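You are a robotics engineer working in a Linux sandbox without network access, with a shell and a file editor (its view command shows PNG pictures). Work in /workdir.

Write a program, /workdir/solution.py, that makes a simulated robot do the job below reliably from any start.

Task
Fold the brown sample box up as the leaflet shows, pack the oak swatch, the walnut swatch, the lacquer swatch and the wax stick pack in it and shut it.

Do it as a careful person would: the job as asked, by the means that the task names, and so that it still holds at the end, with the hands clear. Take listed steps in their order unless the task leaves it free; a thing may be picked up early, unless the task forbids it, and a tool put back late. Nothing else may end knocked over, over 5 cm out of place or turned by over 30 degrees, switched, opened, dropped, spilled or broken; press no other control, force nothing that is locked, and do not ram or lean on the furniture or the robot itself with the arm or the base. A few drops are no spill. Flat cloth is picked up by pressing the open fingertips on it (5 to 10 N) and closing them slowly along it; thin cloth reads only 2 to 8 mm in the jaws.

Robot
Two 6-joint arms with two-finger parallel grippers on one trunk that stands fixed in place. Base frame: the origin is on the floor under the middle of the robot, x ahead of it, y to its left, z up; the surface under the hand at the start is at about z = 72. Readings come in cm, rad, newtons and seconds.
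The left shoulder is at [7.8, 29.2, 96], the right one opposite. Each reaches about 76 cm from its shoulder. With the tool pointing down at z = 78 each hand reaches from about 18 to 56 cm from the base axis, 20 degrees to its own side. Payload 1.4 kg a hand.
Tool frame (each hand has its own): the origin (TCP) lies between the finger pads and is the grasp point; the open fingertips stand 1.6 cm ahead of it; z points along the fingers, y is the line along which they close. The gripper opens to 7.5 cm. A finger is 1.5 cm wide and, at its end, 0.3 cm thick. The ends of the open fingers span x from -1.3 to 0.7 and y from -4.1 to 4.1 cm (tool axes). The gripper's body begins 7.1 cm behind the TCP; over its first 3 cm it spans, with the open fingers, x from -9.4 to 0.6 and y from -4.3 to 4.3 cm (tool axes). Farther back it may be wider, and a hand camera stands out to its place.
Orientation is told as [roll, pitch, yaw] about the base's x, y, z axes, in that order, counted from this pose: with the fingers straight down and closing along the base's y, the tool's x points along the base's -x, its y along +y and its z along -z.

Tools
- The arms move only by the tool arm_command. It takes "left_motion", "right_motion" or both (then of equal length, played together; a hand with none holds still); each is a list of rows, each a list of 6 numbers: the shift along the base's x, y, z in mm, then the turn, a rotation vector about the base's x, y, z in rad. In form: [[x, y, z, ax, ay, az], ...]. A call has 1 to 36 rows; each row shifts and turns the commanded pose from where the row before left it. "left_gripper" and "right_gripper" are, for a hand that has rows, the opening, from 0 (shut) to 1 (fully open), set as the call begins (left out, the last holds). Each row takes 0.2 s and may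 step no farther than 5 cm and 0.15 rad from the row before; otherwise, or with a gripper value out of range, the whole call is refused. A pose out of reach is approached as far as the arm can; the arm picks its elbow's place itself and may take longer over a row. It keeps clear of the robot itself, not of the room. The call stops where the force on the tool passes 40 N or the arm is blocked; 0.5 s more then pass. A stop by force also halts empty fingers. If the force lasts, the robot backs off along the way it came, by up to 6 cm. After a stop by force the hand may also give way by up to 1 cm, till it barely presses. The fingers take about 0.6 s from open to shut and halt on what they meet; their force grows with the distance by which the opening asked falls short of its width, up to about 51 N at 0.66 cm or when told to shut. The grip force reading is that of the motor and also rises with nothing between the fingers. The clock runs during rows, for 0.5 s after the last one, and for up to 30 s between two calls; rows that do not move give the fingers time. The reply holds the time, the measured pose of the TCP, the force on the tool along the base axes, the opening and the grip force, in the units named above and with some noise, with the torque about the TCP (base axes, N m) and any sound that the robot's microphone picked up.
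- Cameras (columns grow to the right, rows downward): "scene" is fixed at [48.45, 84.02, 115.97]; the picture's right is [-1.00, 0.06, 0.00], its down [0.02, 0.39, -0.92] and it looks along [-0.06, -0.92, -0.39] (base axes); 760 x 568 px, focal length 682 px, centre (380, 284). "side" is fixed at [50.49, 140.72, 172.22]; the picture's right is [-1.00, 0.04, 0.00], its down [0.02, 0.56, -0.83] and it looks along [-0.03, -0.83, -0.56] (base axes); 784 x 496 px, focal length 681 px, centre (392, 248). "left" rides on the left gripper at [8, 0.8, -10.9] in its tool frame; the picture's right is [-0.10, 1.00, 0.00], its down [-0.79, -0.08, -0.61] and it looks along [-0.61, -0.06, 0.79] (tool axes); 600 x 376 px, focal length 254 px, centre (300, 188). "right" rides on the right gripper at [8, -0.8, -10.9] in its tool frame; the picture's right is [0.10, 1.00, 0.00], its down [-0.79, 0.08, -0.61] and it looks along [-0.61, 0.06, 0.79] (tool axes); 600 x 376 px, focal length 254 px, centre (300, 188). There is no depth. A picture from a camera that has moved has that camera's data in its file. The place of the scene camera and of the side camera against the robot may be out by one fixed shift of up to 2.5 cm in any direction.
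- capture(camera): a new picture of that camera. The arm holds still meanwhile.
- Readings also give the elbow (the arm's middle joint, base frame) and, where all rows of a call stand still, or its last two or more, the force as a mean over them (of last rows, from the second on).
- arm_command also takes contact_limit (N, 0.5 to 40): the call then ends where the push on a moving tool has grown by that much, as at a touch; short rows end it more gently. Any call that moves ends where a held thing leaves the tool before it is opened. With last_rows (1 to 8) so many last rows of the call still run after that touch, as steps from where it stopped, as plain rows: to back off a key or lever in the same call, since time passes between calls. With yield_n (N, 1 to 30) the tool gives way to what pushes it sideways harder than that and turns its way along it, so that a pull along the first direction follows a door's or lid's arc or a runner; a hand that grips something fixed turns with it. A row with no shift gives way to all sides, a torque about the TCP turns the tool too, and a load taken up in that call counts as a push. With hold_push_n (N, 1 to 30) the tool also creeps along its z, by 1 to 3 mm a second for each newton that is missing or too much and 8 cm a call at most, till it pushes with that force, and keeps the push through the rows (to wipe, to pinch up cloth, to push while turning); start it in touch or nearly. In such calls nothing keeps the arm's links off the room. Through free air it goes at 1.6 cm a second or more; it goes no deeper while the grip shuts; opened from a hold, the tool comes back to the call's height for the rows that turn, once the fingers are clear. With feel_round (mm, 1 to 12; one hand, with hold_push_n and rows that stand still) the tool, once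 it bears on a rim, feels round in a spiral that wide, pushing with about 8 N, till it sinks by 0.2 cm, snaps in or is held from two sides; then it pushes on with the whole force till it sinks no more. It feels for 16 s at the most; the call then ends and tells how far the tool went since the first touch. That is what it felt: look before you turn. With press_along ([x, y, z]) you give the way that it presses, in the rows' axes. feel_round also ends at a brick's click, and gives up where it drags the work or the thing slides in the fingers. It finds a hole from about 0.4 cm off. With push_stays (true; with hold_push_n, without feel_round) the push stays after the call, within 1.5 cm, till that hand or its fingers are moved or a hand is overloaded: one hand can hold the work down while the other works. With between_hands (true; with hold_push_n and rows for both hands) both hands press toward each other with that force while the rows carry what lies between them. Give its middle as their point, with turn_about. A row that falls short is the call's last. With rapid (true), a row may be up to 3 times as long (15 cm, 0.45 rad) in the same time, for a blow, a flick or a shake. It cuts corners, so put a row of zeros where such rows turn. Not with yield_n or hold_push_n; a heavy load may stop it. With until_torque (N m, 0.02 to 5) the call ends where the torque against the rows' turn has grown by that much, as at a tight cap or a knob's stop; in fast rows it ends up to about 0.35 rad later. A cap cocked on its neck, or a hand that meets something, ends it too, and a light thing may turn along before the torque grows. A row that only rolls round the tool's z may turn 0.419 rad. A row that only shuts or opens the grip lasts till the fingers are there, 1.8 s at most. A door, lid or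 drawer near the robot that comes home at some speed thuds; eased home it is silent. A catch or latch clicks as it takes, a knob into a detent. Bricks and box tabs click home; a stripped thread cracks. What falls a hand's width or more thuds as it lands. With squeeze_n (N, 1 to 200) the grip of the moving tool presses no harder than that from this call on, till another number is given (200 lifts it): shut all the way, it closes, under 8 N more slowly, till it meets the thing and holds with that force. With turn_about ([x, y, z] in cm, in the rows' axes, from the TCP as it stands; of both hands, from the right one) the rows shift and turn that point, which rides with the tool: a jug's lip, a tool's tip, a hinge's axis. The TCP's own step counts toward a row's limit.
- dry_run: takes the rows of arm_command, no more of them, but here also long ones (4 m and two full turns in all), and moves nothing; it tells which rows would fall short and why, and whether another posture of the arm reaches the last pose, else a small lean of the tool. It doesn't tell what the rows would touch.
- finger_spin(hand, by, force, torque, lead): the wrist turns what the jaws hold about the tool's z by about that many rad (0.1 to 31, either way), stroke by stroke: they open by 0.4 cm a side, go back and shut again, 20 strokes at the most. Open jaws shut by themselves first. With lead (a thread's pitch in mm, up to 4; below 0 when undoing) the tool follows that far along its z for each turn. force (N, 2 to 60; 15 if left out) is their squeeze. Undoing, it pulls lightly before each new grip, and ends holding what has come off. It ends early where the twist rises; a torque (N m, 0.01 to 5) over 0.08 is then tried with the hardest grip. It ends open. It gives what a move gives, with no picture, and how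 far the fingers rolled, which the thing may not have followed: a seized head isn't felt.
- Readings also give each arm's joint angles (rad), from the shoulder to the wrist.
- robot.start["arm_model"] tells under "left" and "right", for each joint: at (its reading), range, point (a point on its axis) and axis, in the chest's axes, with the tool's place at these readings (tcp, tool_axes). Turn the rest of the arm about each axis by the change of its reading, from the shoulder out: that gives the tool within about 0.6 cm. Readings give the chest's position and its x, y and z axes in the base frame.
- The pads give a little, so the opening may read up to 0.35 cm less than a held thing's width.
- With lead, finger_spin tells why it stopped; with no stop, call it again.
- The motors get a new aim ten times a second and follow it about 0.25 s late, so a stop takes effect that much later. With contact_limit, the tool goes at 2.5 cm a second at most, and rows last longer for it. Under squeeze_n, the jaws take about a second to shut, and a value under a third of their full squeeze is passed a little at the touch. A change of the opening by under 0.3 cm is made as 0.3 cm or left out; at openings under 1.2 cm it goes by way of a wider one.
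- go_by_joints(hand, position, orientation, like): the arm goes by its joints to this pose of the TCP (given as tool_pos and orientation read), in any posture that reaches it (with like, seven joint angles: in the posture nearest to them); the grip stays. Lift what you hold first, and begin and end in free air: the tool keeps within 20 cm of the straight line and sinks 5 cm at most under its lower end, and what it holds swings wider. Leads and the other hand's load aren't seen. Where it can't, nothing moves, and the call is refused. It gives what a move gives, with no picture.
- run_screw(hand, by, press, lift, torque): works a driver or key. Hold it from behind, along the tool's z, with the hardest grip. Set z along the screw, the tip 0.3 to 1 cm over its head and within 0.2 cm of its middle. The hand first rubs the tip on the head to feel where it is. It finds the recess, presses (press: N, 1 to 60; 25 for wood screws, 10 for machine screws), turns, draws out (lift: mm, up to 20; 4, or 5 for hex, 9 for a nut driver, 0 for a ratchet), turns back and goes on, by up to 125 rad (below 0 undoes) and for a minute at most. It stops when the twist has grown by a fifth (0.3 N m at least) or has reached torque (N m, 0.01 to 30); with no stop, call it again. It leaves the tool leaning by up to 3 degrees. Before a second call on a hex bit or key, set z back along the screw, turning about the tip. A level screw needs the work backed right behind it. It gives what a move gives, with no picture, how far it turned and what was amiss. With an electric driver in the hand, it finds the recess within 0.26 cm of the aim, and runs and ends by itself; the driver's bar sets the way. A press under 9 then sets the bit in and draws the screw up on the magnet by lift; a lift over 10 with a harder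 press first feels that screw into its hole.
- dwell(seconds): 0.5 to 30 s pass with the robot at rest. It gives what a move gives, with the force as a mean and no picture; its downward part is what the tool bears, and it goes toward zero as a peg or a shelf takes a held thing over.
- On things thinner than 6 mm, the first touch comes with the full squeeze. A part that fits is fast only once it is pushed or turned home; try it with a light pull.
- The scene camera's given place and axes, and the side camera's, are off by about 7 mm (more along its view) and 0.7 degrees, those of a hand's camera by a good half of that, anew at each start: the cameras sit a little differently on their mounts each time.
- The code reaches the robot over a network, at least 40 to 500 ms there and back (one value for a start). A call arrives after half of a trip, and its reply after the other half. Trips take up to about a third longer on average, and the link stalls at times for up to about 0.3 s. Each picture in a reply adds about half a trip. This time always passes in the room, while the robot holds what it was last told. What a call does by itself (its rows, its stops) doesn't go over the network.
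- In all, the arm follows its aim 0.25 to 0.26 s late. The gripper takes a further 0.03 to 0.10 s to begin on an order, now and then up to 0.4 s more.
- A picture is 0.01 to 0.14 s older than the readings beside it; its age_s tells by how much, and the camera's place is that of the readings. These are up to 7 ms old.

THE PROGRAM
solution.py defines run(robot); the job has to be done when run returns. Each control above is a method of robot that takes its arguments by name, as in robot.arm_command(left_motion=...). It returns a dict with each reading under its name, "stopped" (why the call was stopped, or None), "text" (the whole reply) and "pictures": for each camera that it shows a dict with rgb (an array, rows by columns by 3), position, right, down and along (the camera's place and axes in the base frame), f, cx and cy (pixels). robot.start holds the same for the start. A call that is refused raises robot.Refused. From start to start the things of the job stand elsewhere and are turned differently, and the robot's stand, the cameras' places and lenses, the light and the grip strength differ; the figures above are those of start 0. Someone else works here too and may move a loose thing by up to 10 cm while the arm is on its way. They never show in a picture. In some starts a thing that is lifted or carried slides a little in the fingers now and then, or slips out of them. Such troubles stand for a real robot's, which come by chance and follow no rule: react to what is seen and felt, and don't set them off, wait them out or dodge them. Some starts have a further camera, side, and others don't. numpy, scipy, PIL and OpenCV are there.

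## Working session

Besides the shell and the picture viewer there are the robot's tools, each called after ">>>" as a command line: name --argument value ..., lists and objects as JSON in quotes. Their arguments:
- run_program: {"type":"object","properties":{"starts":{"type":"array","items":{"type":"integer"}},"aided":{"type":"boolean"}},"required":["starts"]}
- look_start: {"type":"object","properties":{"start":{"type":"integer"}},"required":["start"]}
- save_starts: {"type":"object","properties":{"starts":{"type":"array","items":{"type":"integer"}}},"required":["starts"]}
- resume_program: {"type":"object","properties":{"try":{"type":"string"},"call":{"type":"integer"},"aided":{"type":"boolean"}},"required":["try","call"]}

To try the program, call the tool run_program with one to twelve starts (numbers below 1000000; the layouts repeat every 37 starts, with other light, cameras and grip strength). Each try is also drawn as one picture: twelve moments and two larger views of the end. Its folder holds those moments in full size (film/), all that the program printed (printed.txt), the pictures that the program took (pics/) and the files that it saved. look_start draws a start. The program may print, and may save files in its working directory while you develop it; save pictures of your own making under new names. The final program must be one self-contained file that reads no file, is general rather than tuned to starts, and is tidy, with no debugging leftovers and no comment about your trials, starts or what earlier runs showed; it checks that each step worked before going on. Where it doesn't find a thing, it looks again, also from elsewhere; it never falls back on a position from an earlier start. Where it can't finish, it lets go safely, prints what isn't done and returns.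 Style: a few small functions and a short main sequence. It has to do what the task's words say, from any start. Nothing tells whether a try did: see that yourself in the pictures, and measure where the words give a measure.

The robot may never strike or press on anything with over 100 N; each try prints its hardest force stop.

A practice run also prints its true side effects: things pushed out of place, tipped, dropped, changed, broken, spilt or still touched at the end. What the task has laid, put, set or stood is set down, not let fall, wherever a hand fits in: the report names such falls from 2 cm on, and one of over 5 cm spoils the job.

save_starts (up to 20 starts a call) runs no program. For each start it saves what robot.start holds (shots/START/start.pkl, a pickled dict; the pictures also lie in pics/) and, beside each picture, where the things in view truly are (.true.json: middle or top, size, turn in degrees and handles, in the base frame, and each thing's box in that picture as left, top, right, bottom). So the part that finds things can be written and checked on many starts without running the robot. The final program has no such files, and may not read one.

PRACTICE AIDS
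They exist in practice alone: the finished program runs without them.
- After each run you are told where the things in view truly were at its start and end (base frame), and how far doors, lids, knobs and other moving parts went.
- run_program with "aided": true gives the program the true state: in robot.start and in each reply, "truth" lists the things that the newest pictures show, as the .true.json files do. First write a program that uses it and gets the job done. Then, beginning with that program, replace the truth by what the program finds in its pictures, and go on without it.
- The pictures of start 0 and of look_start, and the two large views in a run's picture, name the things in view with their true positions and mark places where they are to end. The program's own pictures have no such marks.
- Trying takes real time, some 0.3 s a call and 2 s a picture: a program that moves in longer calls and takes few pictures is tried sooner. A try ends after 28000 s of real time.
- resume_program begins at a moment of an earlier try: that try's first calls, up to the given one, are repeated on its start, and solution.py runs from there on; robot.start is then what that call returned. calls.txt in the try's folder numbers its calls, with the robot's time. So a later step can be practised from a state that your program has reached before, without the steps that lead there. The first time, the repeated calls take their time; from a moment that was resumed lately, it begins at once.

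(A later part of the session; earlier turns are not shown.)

```bash
cd /workdir; cat src/c_wfind.py src/d_kin.py
```

```text
# ---- Finding things on the table; the views' frame has its z = 0 on the table ----

ITEMS = {"oak swatch": (4.5, 5.5, 1.9), "walnut swatch": (4.5, 5.5, 1.9), "lacquer swatch": (4.5, 5.5, 1.9),
         "wax stick pack": (4.0, 5.6, 1.8)}
CORNERS = np.array(list(product((-0.5, 0.5), (-0.5, 0.5), (0, 1))))


def plane(middle, reach, step, z=0.0):
    """A square grid of points round a place."""
    ticks = np.arange(-int(reach / step), int(reach / step) + 1) * step
    return np.stack(np.meshgrid(ticks + middle[0], ticks + middle[1], [z], indexing="ij"), -1)[:, :, 0]


def disc(radius):
    return (np.linalg.norm(plane((0, 0), radius, 1), axis=2) <= radius).astype(np.uint8)


def card_stencil(points, eye):
    """What the card covers of the table, on a 1 cm grid, as seen from the eye."""
    shadow = eye + (points - eye) * (eye[2] / np.maximum(eye[2] - points[:, 2], 5))[:, None]
    cells = np.clip(np.round(shadow[:, :2]).astype(int) + 40, 0, 80)
    stencil = np.zeros((81, 81), np.uint8)
    stencil[cells[:, 0], cells[:, 1]] = 1
    return cv2.morphologyEx(stencil, cv2.MORPH_CLOSE, np.ones((2, 2)), anchor=(0, 0))


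def search_box(views, angles, reach, yaws):
    """The places and headings, the best first, at which the card covers what is brown and leaves the table free."""
    grid, points, found = plane((0, 0), reach + 40, 1), card_points(angles), []
    evidence = [view.flat(view.shares["card"] - view.shares["table"], grid).astype(np.float32) for view in views]
    for yaw in yaws:
        score = 0
        for view, seen in zip(views, evidence):
            stencil = card_stencil(points @ turn_z(yaw).T, view.eye)
            score = score + cv2.matchTemplate(seen, (2.0 * stencil - cv2.dilate(stencil, disc(3))).astype(np.float32), cv2.TM_CCORR)
        found.append((score.max(), vec(*np.unravel_index(score.argmax(), score.shape), reach) - reach, yaw))
    return [way[1:] for way in sorted(found, key=lambda way: -way[0])]


def fitted_share(counts):
    good, total = np.sum(list(counts.values()), 0)
    return good / (total + 10)


def register(view, angles, reach, swing, unsure=()):
    """Search round the view's frame for the box, and move the view into the box's true frame."""
    spot, yaw = search_box([view], angles, reach, np.arange(-swing, swing + 1, 4))[0]
    view.enter(spot, turn_z(yaw))
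    return fit_view(view, angles, np.zeros(3), vec(2, 2, 1.5, 3, 3, 4), {}, (16, 10, 6, 4, 3), unsure)


def item_signs(view, name, grid):
    """How clearly, at each point of a 0.5 cm grid, a patch of the item's colour stands free on the table."""
    def mean(image, kernel):
        return cv2.filter2D(view.flat(image, grid).astype(np.float32), -1, kernel / kernel.sum())

    signs = mean(view.shares[name], disc(4)) * mean(view.shares["table"], disc(11) - np.pad(disc(8), 3))
    return signs * (0.3 + 0.7 * ramp(mean(ramp(view.tints[1], 0.05, 0.12), disc(7)), 0, 0.04)) if "wax" in name else signs


def item_outline(view, name, spot, yaw):
    return cv2.convexHull(view.pixels(CORNERS * ITEMS[name] @ turn_z(yaw).T + spot).astype(np.float32))[:, 0]


def fit_item(view, name, spot, hidden, rise=0.6):
    """The item's foot and heading that best fill its patch in the picture, and how well they do."""
    box = view.pixels(CORNERS * vec(11, 11, 2) + spot)
    (left, top), (right, bottom) = np.clip([box.min(0), box.max(0) + 2], 0, view.rgb.shape[1::-1]).astype(int)
    if min(right - left, bottom - top) < 8:
        return spot, 0, 0
    window = np.s_[top:bottom, left:right]
    warmth, green, shade = (tint[window] for tint in view.tints)
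    warmth = warmth - np.median(np.r_[0, warmth[np.abs(warmth) < 0.05]])
    if "wax" in name:
        own = np.maximum(ramp(warmth, 0.01, 0.07) * ramp(warmth, 0.4, 0.3), ramp(green, 0.04, 0.1))
    else:
        own = np.maximum(ramp(warmth * (-1 if "lacquer" in name else 1), 0.05, 0.33), ramp(shade, -0.5, -0.9) * ("walnut" in name))
    scale = view.f / np.linalg.norm(spot - view.eye)
    own = cv2.morphologyEx((own * ~hidden[window]).astype(np.float32), cv2.MORPH_CLOSE, disc(int(0.5 * scale)))
    gain = (2 * own - 1) * ~hidden[window]
    rows, columns = np.mgrid[window] + 0.5

    def cover(pose):
        outline = item_outline(view, name, pose[:3], 20 * pose[3])
        along = unit(np.roll(outline, -1, 0) - outline)
        depth = np.min([(rows - y) * dx - (columns - x) * dy for (x, y), (dx, dy) in zip(outline, along)], 0)
        return ramp(depth, -1, 1)

    def cost(pose):
        return -(cover(pose) * gain).sum() / scale ** 2 + 0.5 * (pose[2] / rise) ** 2

    starts = sorted((vec(*spot, yaw / 20) for yaw in range(0, 180, 15)), key=cost)
    other = min((start for start in starts if abs(wrap(20 * (start[3] - starts[0][3]), 180)) > 50), key=cost)
    best = min((minimize(cost, start, method="Nelder-Mead", options=dict(initial_simplex=start + np.r_[np.zeros((1, 4)), 0.5 * np.eye(4)], xatol=0.02, fatol=0.02))
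                for start in (starts[0], other)), key=lambda result: result.fun)
    return best.x[:3], 20 * best.x[3], (cover(best.x) * gain).sum() / cv2.contourArea(item_outline(view, name, best.x[:3], 20 * best.x[3]))


def hidden_parts(view, angles):
    """The pixels in which the card or the robot's black parts stand."""
    card = np.zeros(view.rgb.shape[:2], np.uint8)
    for name, (turn, shift) in panel_frames(angles).items():
        outline = np.c_[PANELS[name][3], np.full(len(PANELS[name][3]), CARD)] @ turn.T + shift
        if ((outline - view.eye) @ view.axes[:, 2]).min() > 1:
            cv2.fillPoly(card, [view.pixels(outline).astype(np.int32)], 1)
    _, labels = cv2.connectedComponents((view.tints[2] < -1.05).astype(np.uint8))
    black = np.isin(labels, labels[-1][labels[-1] > 0]).astype(np.uint8)
    return cv2.dilate(card | black, disc(3)) > 0


def find_item(views, angles, name, middle, reach, rise=0.15):
    """The item's foot and heading, from the view that shows it best; None if none does."""
    grid = plane(middle, reach, 0.5, 1.5)
    signs = np.array([item_signs(view, name, grid) for view in views])
    total = sum(cv2.dilate(sign, disc(2)) + 0.3 * sign for sign in signs) - 0.004 * np.linalg.norm(grid - middle, axis=2)
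    best, found = np.unravel_index(total.argmax(), total.shape), []
    for view, sign in zip(views, signs):
        sign = sign * (np.linalg.norm(grid - grid[best], axis=2) < 2)
        if sign.max() > 0.3:
            spot, yaw, fill = fit_item(view, name, grid[np.unravel_index(sign.argmax(), sign.shape)] * vec(1, 1, 0), hidden_parts(view, angles), rise)
            if fill > 0.25:
                found.append((sign.max() * fill * (view.f / np.linalg.norm(spot - view.eye)) ** 0.3, spot, yaw))
    return max(found, key=lambda way: way[0])[1:] if found else None


def find_box(views, angles, reach, yaws):
    """The box's place and heading in the views' frame, and those views that show it, in the box's frame."""
    ways, found = search_box(views, angles, reach, yaws), []
    for spot, yaw in [ways[0]] + [way for way in ways if abs(wrap(way[1] - ways[0][1])) > 90][:1]:
        moved = [copy(view).enter(spot, turn_z(yaw)) for view in views]
        shares = np.array([fitted_share(register(view, angles, 5, 8)) for view in moved])
        found.append((shares.sum(), [(old, new) for old, new, share in zip(views, moved, shares) if share > 0.4 and share > shares.max() - 0.35], yaw))
    _, pairs, yaw = max(found, key=lambda way: way[0])
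    if not pairs:
        raise Failed("the box was not found")
    turns = [old.axes @ new.axes.T for old, new in pairs]
    yaw += np.median([wrap(bearing(turn[:, 0]) - yaw) for turn in turns])
    spots = [old.on_plane(new.pixels(np.zeros(3)), 0) for old, new in pairs]
    return np.median(spots, 0), yaw, [new for _, new in pairs]


class Table:
    """A map, in the base frame, of where the table top is free and where something stands on it."""
    GRID = plane((45, 0), 75, 1)

    def __init__(self, views, origin, turn, covered):
        grid = (self.GRID - origin * vec(1, 1, 0)) @ turn
        seen = np.max([view.flat(view.shares["table"], grid) for view in views], 0) > 0.6
        seen = cv2.morphologyEx(seen.astype(np.uint8), cv2.MORPH_OPEN, disc(1))
        cells = self.cells(covered @ turn.T + origin)
        seen = cv2.morphologyEx(seen | cv2.dilate(self.marked(cells), disc(1)), cv2.MORPH_CLOSE, disc(2))
        labels = cv2.connectedComponents(seen)[1]
        seen = labels == labels[self.cells(origin)]
        taken = ~seen & (np.cumsum(seen, 0) > 3)
        self.free = distance_transform_edt(seen)
        self.clear = distance_transform_edt(~taken) - distance_transform_edt(taken)

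    def cells(self, points):
        cells = np.clip(np.round(points[..., :2] - self.GRID[0, 0, :2]).astype(int), 0, len(self.GRID) - 1)
        return cells[..., 0], cells[..., 1]

    def marked(self, cells):
        marks = np.zeros(self.GRID.shape[:2], np.uint8)
        marks[cells] = 1
        return marks


def fit_close(view, angles, tip, slid, unsure):
    """Fit a hand camera's view, and the unsure hinges, to the box. Returns the share of the edges that was found."""
    spread = vec(0.5 + slid, 0.5 + slid, 0.5, 2, 2, 3 + 2 * slid)
    vague = [name for name in unsure if unsure[name] > 5]
    fit_view(view, angles, tip, spread, {}, (24, 16, 10, 6), vague)
    for name in vague:
        scan_hinge(view, angles, [name], unsure[name])
    return fitted_share(fit_view(view, angles, tip, spread / 2, dict.fromkeys(unsure, 6), (8, 6, 4, 3)))
# ---- The arms' shape and kinematics; tips and axes may be single poses or arrays of them ----

JOINTS = [0, 1, 3, 4, 5, 6]
STIFFNESS = vec(80, 80, 80, 10, 10, 10)
FINGER = np.array([(0, 0.6, 0.25), (1.6, 1.3, 0.5), (3, 2.5, 0.8), (4.7, 4, 1.5), (6.5, 7.3, 2.4), (8, 9.4, 2.55),
                   (10.5, 9.4, 2.55)])


@lru_cache(200)
def hand_points(width):
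    """Points on the outside of the hand, in the tool's axes from the middle between the fingertips."""
    points = [(x, side * (width / 2 + thickness), -behind) for behind, flare, thickness in FINGER
              for x in np.linspace(-flare, 0.6, 2 + int(behind / 2)) for side in (1, -1)]
    points += [(x, y, z) for x in (-9.4, -4.4, 0.6) for y in (-4.3, 0, 4.3) for z in (-8.7, -11.7)]
    points += [2.8 * heading(turn) + vec(-4.45, 0, z) for turn in range(0, 360, 60) for z in (-14, -18, -22)]
    points += [(x, y, z) for x in (4, 7.8, 10.3) for y in (-1.8, 1.8) for z in (-12.3, -15)]
    return np.array(points)


def hand_meets(pose, width, points, margin=0.3):
    """Whether the hand, short of its very tips, meets the table or any of the points."""
    own = hand_points(width)
    if (own[own[:, 2] < -2] @ pose[1][2]).min() + pose[0][2] < margin:
        return True
    x, y, z = ((points - pose[0]) @ pose[1]).T
    y, behind = np.abs(y), -z
    flare, thickness = (np.interp(behind, FINGER[:, 0], FINGER[:, i]) + margin for i in (1, 2))
    finger = (np.abs(behind - 5.5) < 5.5) & (x > -flare) & (x < 0.6 + margin) & (y > width / 2 - margin) & (y < width / 2 + thickness)
    palm = (np.abs(behind - 10.2) < 1.5 + margin) & (np.abs(x + 4.4) < 5 + margin) & (y < 4.3 + margin)
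    wrist = (np.abs(behind - 20) < 9) & (np.hypot(x + 4.45, y) < 3 + margin)
    camera = (np.abs(behind - 13.6) < 1.4 + margin) & (np.abs(x - 5) < 5.3 + margin) & (y < 1.8 + margin)
    return (finger | palm | wrist | camera).any()


def gap(balls, others):
    """The least distance between two sets of balls (rows of x, y, z, radius)."""
    return (cdist(balls[:, :3], others[:, :3]) - balls[:, 3:] - others[:, 3]).min()


def trunk_gap(tip, axes, width):
    """How far the hand stays from the place, round the trunk's crossbar, that the arms refuse to enter."""
    x, z = (axes[..., i, :] @ hand_points(width).T + tip[..., i, None] for i in (0, 2))
    return np.maximum(x - 16.3, np.abs(z - 84) - 5.1).min(-1)


class Kinematics:
    def __init__(self, start, hand):
        model, chest = start["arm_model"][hand], vec(*start["chest position"])
        self.zero = np.array(model["at"])[JOINTS]
        self.limits = np.array(model["range"])[JOINTS]
        self.points = np.array(model["point"])[JOINTS] + chest
        self.axes = unit(np.array(model["axis"])[JOINTS])
        self.tool = np.array(model["tool_axes"]).T
        self.tip = vec(*model["tcp"]) + chest + TIP * self.tool[:, 2]
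        tip, axes, _, points = self.forward(np.zeros(6))
        wrist = vec(points[5, 0], *points[4, 1:])
        self.wrist = (wrist - tip) @ axes
        self.links = np.diff([*points[:4], wrist], axis=0)[:, ::2]
        self.mirror = vec(1, np.sign(self.axes[0, 2]), 1)

    def forward(self, joints):
        """The fingertip's place, the tool's axes, the Jacobian there, and points on the joints."""
        turn, shift, points, axes = np.eye(3), np.zeros(3), [], []
        for point, axis, change in zip(self.points, self.axes, joints - self.zero):
            points.append(turn @ point + shift)
            axes.append(turn @ axis)
            own = rot(axis * change)
            turn, shift = turn @ own, shift + turn @ (point - own @ point)
        tip, points, axes = turn @ self.tip + shift, np.array(points), np.array(axes)
        return tip, turn @ self.tool, np.r_[np.cross(axes, tip - points).T, axes.T], points

    def inverse(self, tip, axes):
        shoulder, upper, fore, last = self.links
        wrist = (tip + axes @ self.wrist - self.points[0]) * self.mirror
        swing = np.arctan2(wrist[..., 1], wrist[..., 0])
        cos, sin = np.cos(swing), np.sin(swing)
        (x0, x1, x2), (z0, z1, z2) = ((cos * v[..., 0] + sin * v[..., 1], cos * v[..., 1] - sin * v[..., 0], v[..., 2])
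                                      for v in (axes[..., 0] * self.mirror, axes[..., 2] * self.mirror))
        pitch, bend = np.arctan2(-z0, -z2) + np.pi, np.arccos(np.clip(z1, -1, 1))
        ahead, up = np.sin(pitch), np.cos(pitch)
        roll = np.arctan2(x1 * np.sin(bend) - z1 * (x0 * ahead + x2 * up), x0 * up - x2 * ahead)
        out = np.hypot(wrist[..., 0], wrist[..., 1]) - shoulder[0] - last[1] * ahead
        high = wrist[..., 2] - shoulder[1] - last[1] * up
        a, b = upper[1], np.hypot(*fore)
        knee = np.arccos(np.clip((out ** 2 + high ** 2 - a ** 2 - b ** 2) / (2 * a * b), -1, 1))
        lift = np.arctan2(out, high) - np.arctan2(b * np.sin(knee), a + b * np.cos(knee))
        elbow = knee - np.arctan2(*fore)
        return np.stack([swing, lift, elbow, pitch - lift - elbow, bend, roll], -1)

    def spare(self, tip, axes, width):
        """How far (rad) a pose lies within the joints' ranges; below 0 if it is out of reach."""
        joints, (low, high) = self.inverse(tip, axes), self.limits.T
        return np.min([np.minimum(joints - low, high - joints).min(-1), (joints[..., 2] - 0.55) / 4,
                       trunk_gap(tip, axes, width) / 15], 0)

    def shape(self, tip, axes, width):
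        """Balls that cover the hand, the wrist and the forearm."""
        _, _, jacobian, points = self.forward(self.inverse(tip, axes))
        hand = hand_points(width) @ axes.T + tip
        links = [*np.linspace(points[2], points[3], 7), points[4], points[4] - 2.5 * jacobian[3:, 4]]
        return np.r_[np.c_[hand, np.zeros(len(hand))], np.c_[links, np.full(len(links), 3.7)]]

    def pushing(self, tip, axes, force, lever=(0, 0, 0)):
        """The pose to command so that the soft joints push with this force (N), or as much of it as they bear."""
        joints = self.inverse(tip, axes)
        at, turned, jacobian, _ = self.forward(joints)
        torque = (jacobian[:3].T @ force + jacobian[3:].T @ np.cross(lever, force)) / 100
        pushed, bent, _, _ = self.forward(joints + torque / STIFFNESS)
        excess = max(np.linalg.norm(pushed - at) / 11, np.linalg.norm(rotvec(bent @ turned.T)) / 0.34, 1)
        pushed, bent, _, _ = self.forward(joints + torque / STIFFNESS / excess)
        return tip + pushed - at, bent @ turned.T @ axes
```

```bash
cd /workdir; cat src/e_cell.py src/g_lid.py; cat dev/hooks.py
```

```text
# ---- The robot; poses are (fingertip, tool axes) in the box frame, whose z is 0 on the table ----

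def stacked(path):
    return np.array([pose[0] for pose in path]), np.array([pose[1] for pose in path])


class Hand:
    def __init__(self, cell, name):
        self.cell, self.name = cell, name
        self.arm = Kinematics(cell.reply, name)
        self.offset, self.twist, self.lead = np.zeros(3), np.eye(3), np.zeros(3)
        self.command = self.read()
        tip, axes = self.command
        self.mount = camera_mount([cell.reply["pictures"][name]], (tip - TIP * axes[:, 2], axes))

    def reading(self, key):
        return np.array(self.cell.reply[f"{self.name}_{key}"])

    @property
    def width(self):
        return float(self.reading("gripper_width"))

    @property
    def force(self):
        return self.reading("contact_force") @ self.cell.turn

    def read(self):
        axes = Rotation.from_euler("xyz", self.reading("orientation")).as_matrix() @ DOWN
        return self.reading("tool_pos") + TIP * axes[:, 2], axes

    def to_box(self, pose):
        return (pose[0] + self.offset - self.cell.origin) @ self.cell.turn, self.cell.turn.T @ self.twist @ pose[1]

    def to_base(self, pose):
        return pose[0] @ self.cell.turn.T + self.cell.origin - self.offset, self.twist.T @ self.cell.turn @ pose[1]

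    @property
    def pose(self):
        return self.to_box(self.read())

    @property
    def aim(self):
        tip, axes = self.to_box(self.command)
        return tip - self.lead, axes

    def finger(self, toward):
        """Where the inner edge of the fingertip on that side is."""
        tip, axes = self.pose
        return tip + axes[:, 1] * np.sign(axes[:, 1] @ toward) * self.width / 2

    def toward_shoulder(self, spot):
        return unit(((self.arm.points[0] - self.cell.origin) @ self.cell.turn - spot) * vec(1, 1, 0))

    def follows(self, path, width=7.5):
        """How many of these poses, from the first on, the arm can take with a little to spare."""
        return int(np.cumprod(self.arm.spare(*self.to_base(stacked(path)), width + 0.6) > self.cell.margin).sum())

    def reaches(self, path, width=7.5):
        return self.follows(path, width) == len(path)

    def room(self, path, width):
        """The room that the arm takes along these poses."""
        return np.concatenate([self.arm.shape(*self.to_base(pose), width) for pose in path])

    def pushing(self, pose, force, lever=(0, 0, 0)):
        turn = self.cell.turn
        return self.to_box(self.arm.pushing(*self.to_base(pose), turn @ force, turn @ vec(*lever)))

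    def rows(self, path, step, turn):
        """For each pose, the rows that lead to it."""
        rows, (tip, axes) = [], self.command
        for pose in path:
            new_tip, new_axes = self.to_base((pose[0] + self.lead, pose[1]))
            shift = new_tip - tip - TIP * (new_axes[:, 2] - axes[:, 2])
            spin = rotvec(new_axes @ axes.T)
            count = int(max(1, np.ceil(np.linalg.norm(shift) / step), np.ceil(np.linalg.norm(spin) / turn)))
            rows.append([np.r_[10 * shift, spin] / count] * count)
            tip, axes = new_tip, new_axes
        return rows

    def follow(self, rows):
        tip, axes = self.command
        for row in rows:
            turned = rot(row[3:]) @ axes
            tip, axes = tip + row[:3] / 10 + TIP * (turned[:, 2] - axes[:, 2]), turned
        self.command = tip, axes

    def move(self, path, width=None, **options):
        self.cell.move({self: path}, {} if width is None else {self: width}, **options)

    def trim(self, within=0.15):
        """In free air, bring the hand to where it is aimed, by leading the soft joints."""
        pose = self.aim
        for _ in range(4):
            miss = pose[0] - self.pose[0]
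            if np.linalg.norm(miss) < within:
                break
            self.lead = np.clip(self.lead + miss, -1.5, 1.5)
            self.move([pose])
        note("  trim", self.cell.robot.n, self.lead, (pose[0] - self.pose[0]), np.degrees(rotvec(pose[1] @ self.pose[1].T)).round(1))  # dev

    def swing(self, joints, width=None):
        """Go through free air to these joint angles."""
        self.lead = np.zeros(3)
        start = self.arm.inverse(*self.command)
        count = int(np.abs(joints - start).max() / 0.11) + 1
        path = [self.to_box(self.arm.forward(start + (joints - start) * (k + 1) / count)[:2]) for k in range(count)]
        self.move(path, width, step=4.5, turn=0.145)
        tip, axes = self.read()
        if np.linalg.norm(tip - self.command[0]) > 2 or np.linalg.norm(rotvec(axes @ self.command[1].T)) > 0.1:
            note("resync", self.name, tip - self.command[0])  # dev
            self.command = tip, axes

    def travel(self, pose, width=None):
        if self.arm.spare(*self.to_base(pose), self.width if width is None else width) < -0.02:
            raise Failed(f"the {self.name} hand cannot reach {np.round(pose[0])}")
        self.swing(self.arm.inverse(*self.to_base(pose)), width)

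    def back_off(self, distance, width=None):
        """Draw the fingers back along themselves, without any push."""
        tip, axes = self.pose
        with suppress(Failed):
            self.move([(tip, axes), (tip - distance * axes[:, 2], axes)], width)

    def park(self):
        side = 1 if self.name == "left" else -1
        tip = vec(27, 33 * side, 98)
        if np.linalg.norm(self.command[0] - tip) > 3:
            self.swing(self.arm.inverse(tip, DOWN))

    def view(self):
        """A picture of the hand's camera, placed in the box frame."""
        view = View(self.cell.robot.capture(camera=self.name)["pictures"][self.name])
        tip, axes = self.pose
        view.eye, view.axes = tip + axes @ (self.mount[0] - TIP * Z), axes @ self.mount[1]
        return view

    def look(self, slid=0.0, **unsure):
        """Measure where the hand is against the box, and the hinges named (each with how unsure it is, in degrees).

        slid tells how far (cm) the box may have slid. Returns the share of each panel's edges that was found.
        """
        cell, view, (tip, axes) = self.cell, self.view(), self.pose
        cheat(cell, unsure)  # dev
        before = dict(cell.angles), view.eye, view.axes  # dev
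        spread = vec(0.5 + slid, 0.5 + slid, 0.5, 2, 2, 3 + 2 * slid)
        fit_view(view, cell.angles, tip, spread, {}, (24, 16, 10, 6), [name for name in unsure if unsure[name] > 5])
        for name in unsure:
            if unsure[name] > 5:
                scan_hinge(view, cell.angles, [name], unsure[name])
        counts = fit_view(view, cell.angles, tip, spread / 2, dict.fromkeys(unsure, 6), (8, 6, 4, 3))
        seen_axes = view.axes @ self.mount[1].T
        seen = view.eye - seen_axes @ (self.mount[0] - TIP * Z)
        share = slid ** 2 / (slid ** 2 + 0.3 ** 2)
        anchor = cell.origin + cell.turn @ tip
        cell.turn = cell.turn @ rot(-share * rotvec(seen_axes @ axes.T)[2] * Z)
        cell.origin = anchor - cell.turn @ (tip + share * (seen - tip) * vec(1, 1, 0))
        read_tip, read_axes = self.read()
        self.offset, self.twist = cell.origin + cell.turn @ seen - read_tip, cell.turn @ seen_axes @ read_axes.T
        looked(self, view, before, slid, unsure, counts)  # dev
        return {name: good / max(total, 4) for name, (good, total) in counts.items()}


class Cell:
    def __init__(self, robot):
        self.robot, self.reply = robot, robot.start
        self.origin, self.turn = vec(0, 0, 72), np.eye(3)
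        self.angles, self.margin, self.clicks = dict.fromkeys(HINGES, 0.0), 0.04, 0
        self.left, self.right = Hand(self, "left"), Hand(self, "right")

    @property
    def yaw(self):
        return np.degrees(np.arctan2(self.turn[1, 0], self.turn[0, 0]))

    def wait(self, seconds):
        self.reply = self.robot.dwell(seconds=seconds)

    def other(self, hand):
        return self.left if hand is self.right else self.right

    def play(self, rows, count, options):
        """Run the hands' rows. Returns None, or else the row at which they stopped and why."""
        for start in range(0, count, 36):
            part = {hand: (own + [np.zeros(6)] * count)[start:min(start + 36, count)] for hand, own in rows.items()}
            self.reply = self.robot.arm_command(**{hand.name + "_motion": [row.tolist() for row in own]
                                                   for hand, own in part.items()}, **options)
            self.clicks += self.reply["text"].count("click")
            why = self.reply["stopped"]
            for hand in (self.left, self.right):
                hand.follow(part.get(hand, ()))
                if why or hand.name + " hand out of reach" in self.reply["text"]:
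                    hand.command = hand.read()
            if why or "out of reach" in self.reply["text"]:
                row = re.search(r"row (\d+)", why or "")
                return start + (int(row[1]) if row else count), why or "a pose was out of reach"

    def move(self, paths, widths, step=2.5, turn=0.12, settle=0, carrying=False, **options):
        """Move the hands through their poses; the widths are in cm. Unless carrying, card may leave the fingers."""
        options.update({hand.name + "_gripper": min(max(width / 7.5, 0), 1) for hand, width in widths.items()})
        idle = {hand: [hand.aim] for hand in (self.left, self.right) if hand not in paths}
        for _ in range(5):
            legs = {hand: hand.rows(path, step, turn) for hand, path in paths.items()}
            rows = {hand: sum(own, []) for hand, own in legs.items()}
            stop = self.play(rows, max(map(len, rows.values())) + settle, options)
            if not stop:
                return
            if carrying or "left the tool" not in stop[1]:
                break
            paths = {**idle, **{hand: path[min(np.searchsorted(np.cumsum([*map(len, legs[hand])]), stop[0]), len(path) - 1):]
                                for hand, path in paths.items()}}
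        raise (Slipped if "left the tool" in stop[1] else Failed)(stop[1])
# ---- The lid ----

RAISING = ((0, 0), (12, 3), (28, 6), (44, 8), (60, 9), (76, 10))


def raising_route(angles, name, along, tilt, side, last_tilt):
    """A wing, held lightly by its faces so that it can pivot there, draws the lid and the back wall up."""
    flap = Flap(angles, name)
    route = [(approach(flap, along, tilt, side)[0], 3, np.zeros(3))]
    for back, lid in RAISING:
        tip = Flap({**angles, "back": back, "lid": lid}, name).at(flap.now, 0.55 * flap.length, along)
        axes = flap.axes(flap.now, tilt + (last_tilt - tilt) * back / RAISING[-1][0], side)
        route.append(((tip, axes), 0, 1.5 * Flap(angles, "back").way(back + 90) * (back > 0)))
    return route


def plan_raise(cell):
    for (tilt, last_tilt), name, hand, along, side in product(
            ((15, -35), (0, -35), (-15, -42), (30, -35), (-30, -50)), ("wingR", "wingL"), (cell.right, cell.left), (1.5, -0.5), (1, -1)):
        route = raising_route(cell.angles, name, along, tilt, side, last_tilt)
        if can_follow(hand, route) and not any(hand_meets(pose, 3, card_points({**cell.angles, "back": back, "lid": lid}, [name]))
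                                               for (pose, _, _), (back, lid) in zip(route[1:], RAISING)):
            hold = hold_beside(cell.other(hand), [(0, -1), (-4, -1), (4, -1)], hand.room([pose for pose, _, _ in route], 3))
            if hold:
                return hand, name, (along, tilt, side, last_tilt), hold


def raise_lid(cell):
    hand, name, how, hold = arrange(cell, [partial(plan_raise, cell)], "lid")
    note("--- raise", hand.name, name, *how, *hold)  # dev
    hold_down(cell.other(hand), hold)
    take_flap(hand, name, *how[:3], squeeze=16)
    route = raising_route(cell.angles, name, *how)
    follow(hand, route[2:], "back lid " + name, step=1.2, turn=0.07)
    cell.wait(30)
    where(hand, "held", "back", "lid", name)  # dev
    hand.move([route[-2][0], route[-3][0]], step=1.2, turn=0.07, settle=1)
    cell.angles.update(back=resting(RAISING[-1][0]), lid=2)
    let_go(hand, 0.3, back=10, lid=10)
    hand.park()
    cell.other(hand).back_off(7)


def shutting_route(angles, along, lean, toward, turn):
    """The closed fingers go behind the lid and lay it over: first as far as the other hand may stay, then home."""
    axes, route = tool_axes(leaning(heading(toward), lean), heading(turn)), []
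    first = [(angles["back"] + (88 - angles["back"]) * share, angles["lid"] + (10 - angles["lid"]) * share) for share in np.linspace(0, 1, 5)]
    for back, lid in first + [(89, lid) for lid in (20, 30, 40, 50, 60, 68, 75, 81, 86, 90)]:
        flap = Flap({**angles, "back": back}, "lid")
        face, corner = flap.at(lid, 11.5, along, -0.3), flap.at(lid, flap.length, along, -0.2)
        tip = corner + 3 * axes[:, 2] if back + lid < 90 else face
        route.append(((tip + 0.6 * Y, axes), 0, 2 * flap.way(lid + 90)))
    tip = route[0][0][0] + 2 * Y
    return [((tip + 7 * Z, axes), 0, np.zeros(3)), ((tip, axes), 0, np.zeros(3))] + route


def plan_shut(cell):
    swept = np.concatenate([card_points({**cell.angles, "back": 90, "lid": lid}, ("sideR", "sideL")) for lid in (15, 32)])
    for (lean, toward), turn, along, hand in product(((0, 0), (15, 0), (15, 180), (15, 90), (30, 0), (30, 180)), (-90, 180, 0, -135, -45), (0, 3, -3), (cell.right, cell.left)):
        route = shutting_route(cell.angles, along, lean, toward, turn)
        if can_follow(hand, route + [(route[-1][0], 0, -20 * Z)]):
            room, holder = hand.room([pose for pose, _, _ in route[:9]], 0), cell.other(hand)
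            for tilt, name, side in product((-42, -47, -35), ("sideR", "sideL"), (-1, 1)):
                path = approach(Flap(cell.angles, name), -3.5, tilt, side)
                if holder.reaches(path + [holder.pushing(path[-1], -10 * Z)], 3) and not hand_meets(path[-1], 0.3, swept) and gap(holder.room(path, 3), room) > 3:
                    return hand, (along, lean, toward, turn), name, (-3.5, tilt, side)


def shut_lid(cell):
    hand, how, name, grip = arrange(cell, [partial(plan_shut, cell)], "lid")
    note("--- shut", hand.name, *how, name, *grip)  # dev
    holder = cell.other(hand)
    hand.park()
    take_flap(holder, name, *grip)
    holder.move([holder.pushing(holder.aim, -10 * Z)], step=1.5, settle=1)
    hand.travel(*shutting_route(cell.angles, *how)[0][:2])
    hand.look(0.3, back=6, lid=6)
    route = shutting_route(cell.angles, *how)
    hand.move([route[1][0]])
    hand.trim(0.3)
    follow(hand, route[2:9], "back lid", step=1.2)
    holder.move([holder.pose], step=1.5)
    holder.move([holder.aim], 2.2, settle=1)
    holder.back_off(9)
    holder.park()
    follow(hand, route[9:], "back lid tuck wingR wingL", step=0.8)
    follow(hand, [(route[-1][0], 0, -force * Z) for force in (5, 10, 15, 22)], "back lid tuck wingR wingL", step=1, settle=2)
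    cell.angles.update(back=90, lid=90)
    hand.move([route[-1][0], (route[-1][0][0] + 8 * Z, route[-1][0][1])], step=1)
    hand.look(1, lid=10, back=4)
import pickle, os, time
LOG = open('log.txt', 'w')
TRUTH = {}
SHORT = {'right side':'sideR','left side':'sideL','right front ear':'fearR','left front ear':'fearL','right back ear':'bearR','left back ear':'bearL',
         'front wall':'front','wall top':'top','inner wall':'inner','back wall':'back','lid':'lid','lid flap':'tuck','right lid wing':'wingR','left lid wing':'wingL'}
def fmt(x):
    if isinstance(x,(np.ndarray,float)): return str(np.round(x,2).tolist()).replace(' ','')
    return x
def note(*a):
    print(*map(fmt,a),file=LOG,flush=True)
class Spy:
    """wraps the robot: counts calls, keeps truth, logs odd text"""
    def __init__(s,robot): s.r=robot; s.start=robot.start; s.Refused=robot.Refused; s.n=0; s.take(robot.start); s.hist=[]
    def take(s,r):
        for l in r['text'].split('\n'):
            if l.strip() and not l.startswith(('t:','left_','right_','chest','taken','left joints','right joints','stopped in','stops so')): note('TXT',s.n,l[:260])
        for t in r.get('truth',[]):
            n=t['name'].replace('brown sample box ',''); TRUTH[SHORT.get(n,n.replace('brown sample ',''))]=dict(t,call=s.n)
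        return r
    def __getattr__(s,name):
        f=getattr(s.r,name)
        def call(**kw):
            if CELLS: CPS[s.n]=snapshot(CELLS[-1],{})
            r=f(**kw); s.n+=1; s.take(r)
            if r.get('stopped'): note('STOP',s.n,r['stopped'])
            s.hist.append((s.n,name,kw,{k:v for k,v in r.items() if k not in('pictures','truth')}))
            return r
        return call
def true_angles(fresh=None):
    a={k:t['now'] for k,t in TRUTH.items() if k in NAMES and (fresh is None or t['call']>=fresh)}
    if 'inner' in a: a['inner']+=TRUTH['top']['now'] if 'top' in TRUTH else 0
    return a
def angs(d): return ' '.join('%s=%.0f'%(k,v) for k,v in d.items() if abs(v)>1.5 and (k[:4]!='bear' or len(d)<3))
def box_error(cell):
    b=TRUTH.get('box')
    if not b: return ''
    t=TRUTH.get('inside')
    c=vec(*b['centre'])
    return 'boxerr %s %.1f%s'%(fmt(((c-cell.origin)@cell.turn)[:2].round(1)),wrap(b['yaw']-np.degrees(np.arctan2(cell.turn[1,0],cell.turn[0,0]))),' tilt %s'%b['tilt'] if b.get('tilt') else '')
LOOKS=[]
def looked(hand,view,before,slid,unsure,counts):
    c=hand.cell; ta=true_angles()
    note('look',c.robot.n,hand.name[0],np.sum(list(counts.values()),0),'off',hand.offset.round(1),np.degrees(rotvec(hand.twist)).round(1),box_error(c),*['%s %.0f/%s'%(k,c.angles[k],'%.0f'%ta[k] if k in ta else '?') for k in unsure])
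    LOOKS.append(dict(n=c.robot.n,hand=hand.name,rgb=view.rgb,f=view.f,centre=view.centre,eye=view.eye,axes=view.axes,before=before,tip=hand.pose[0],slid=slid,unsure=unsure,angles=dict(c.angles),truth=ta)); cheat(c,unsure)
CHEAT=True
def cheat(cell,unsure):
    if CHEAT: cell.angles.update(true_angles(cell.robot.n))
def where(hand,tag='',*names):
    c=hand.cell; ta=true_angles(c.robot.n)
    note(' ',tag,c.robot.n,hand.name[0],'tip',hand.pose[0].round(1),'w',hand.width,'g',round(float(hand.reading('grasp_force'))),'F',hand.force.round().astype(int),angs({k:v for k,v in ta.items() if not names or k in names}),box_error(c))
def truebox(cell):
    b=TRUTH['box']; cell.origin=vec(*b['centre'][:2],72); cell.turn=turn_z(b['yaw'])
CELLS=[]; CPS={}
_init=Cell.__init__
def _cell_init(self,robot): _init(self,robot); CELLS.append(self)
Cell.__init__=_cell_init
def snapshot(cell,extra):
    return pickle.dumps(dict(cell={k:v for k,v in vars(cell).items() if k not in HANDS+('robot','reply')},hands={h:{k:(vars(v) if k=='arm' else v) for k,v in vars(getattr(cell,h)).items() if k!='cell'} for h in HANDS},
               reply={k:v for k,v in cell.reply.items() if k not in('pictures','truth','text','arm_model')},truth=dict(TRUTH),n=cell.robot.n,extra=extra))
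def checkpoint(cell,tag,**extra):
    open('cp_%s.pkl'%tag,'wb').write(snapshot(cell,extra)); note('CHECKPOINT',tag,'call',cell.robot.n)
def restore(robot,blob):
    import base64,zlib
    st=pickle.loads(zlib.decompress(base64.b64decode(blob))); cell=Cell.__new__(Cell); cell.margin=.04; cell.clicks=0; vars(cell).update(st['cell']); TRUTH.update(st['truth'])
    cell.robot=robot; cell.reply=st['reply']; robot.n=st['n']
    for h in HANDS:
        hand=Hand.__new__(Hand); vars(hand).update(st['hands'][h]); arm=Kinematics.__new__(Kinematics); vars(arm).update(hand.arm); hand.arm=arm; hand.cell=cell; setattr(cell,h,hand)
    cell.extra=st['extra']; CELLS.append(cell)
    return cell
def run(robot):
    import traceback
    robot=Spy(robot)
    try: job(robot)
    except Exception: note(traceback.format_exc()[-900:])
    note('END',angs(true_angles()))
    if CELLS: CPS[robot.n]=snapshot(CELLS[-1],{})
    pickle.dump(CPS,open('cps.pkl','wb')); pickle.dump(LOOKS,open('looks.pkl','wb')); pickle.dump(robot.hist,open('hist.pkl','wb'))
```

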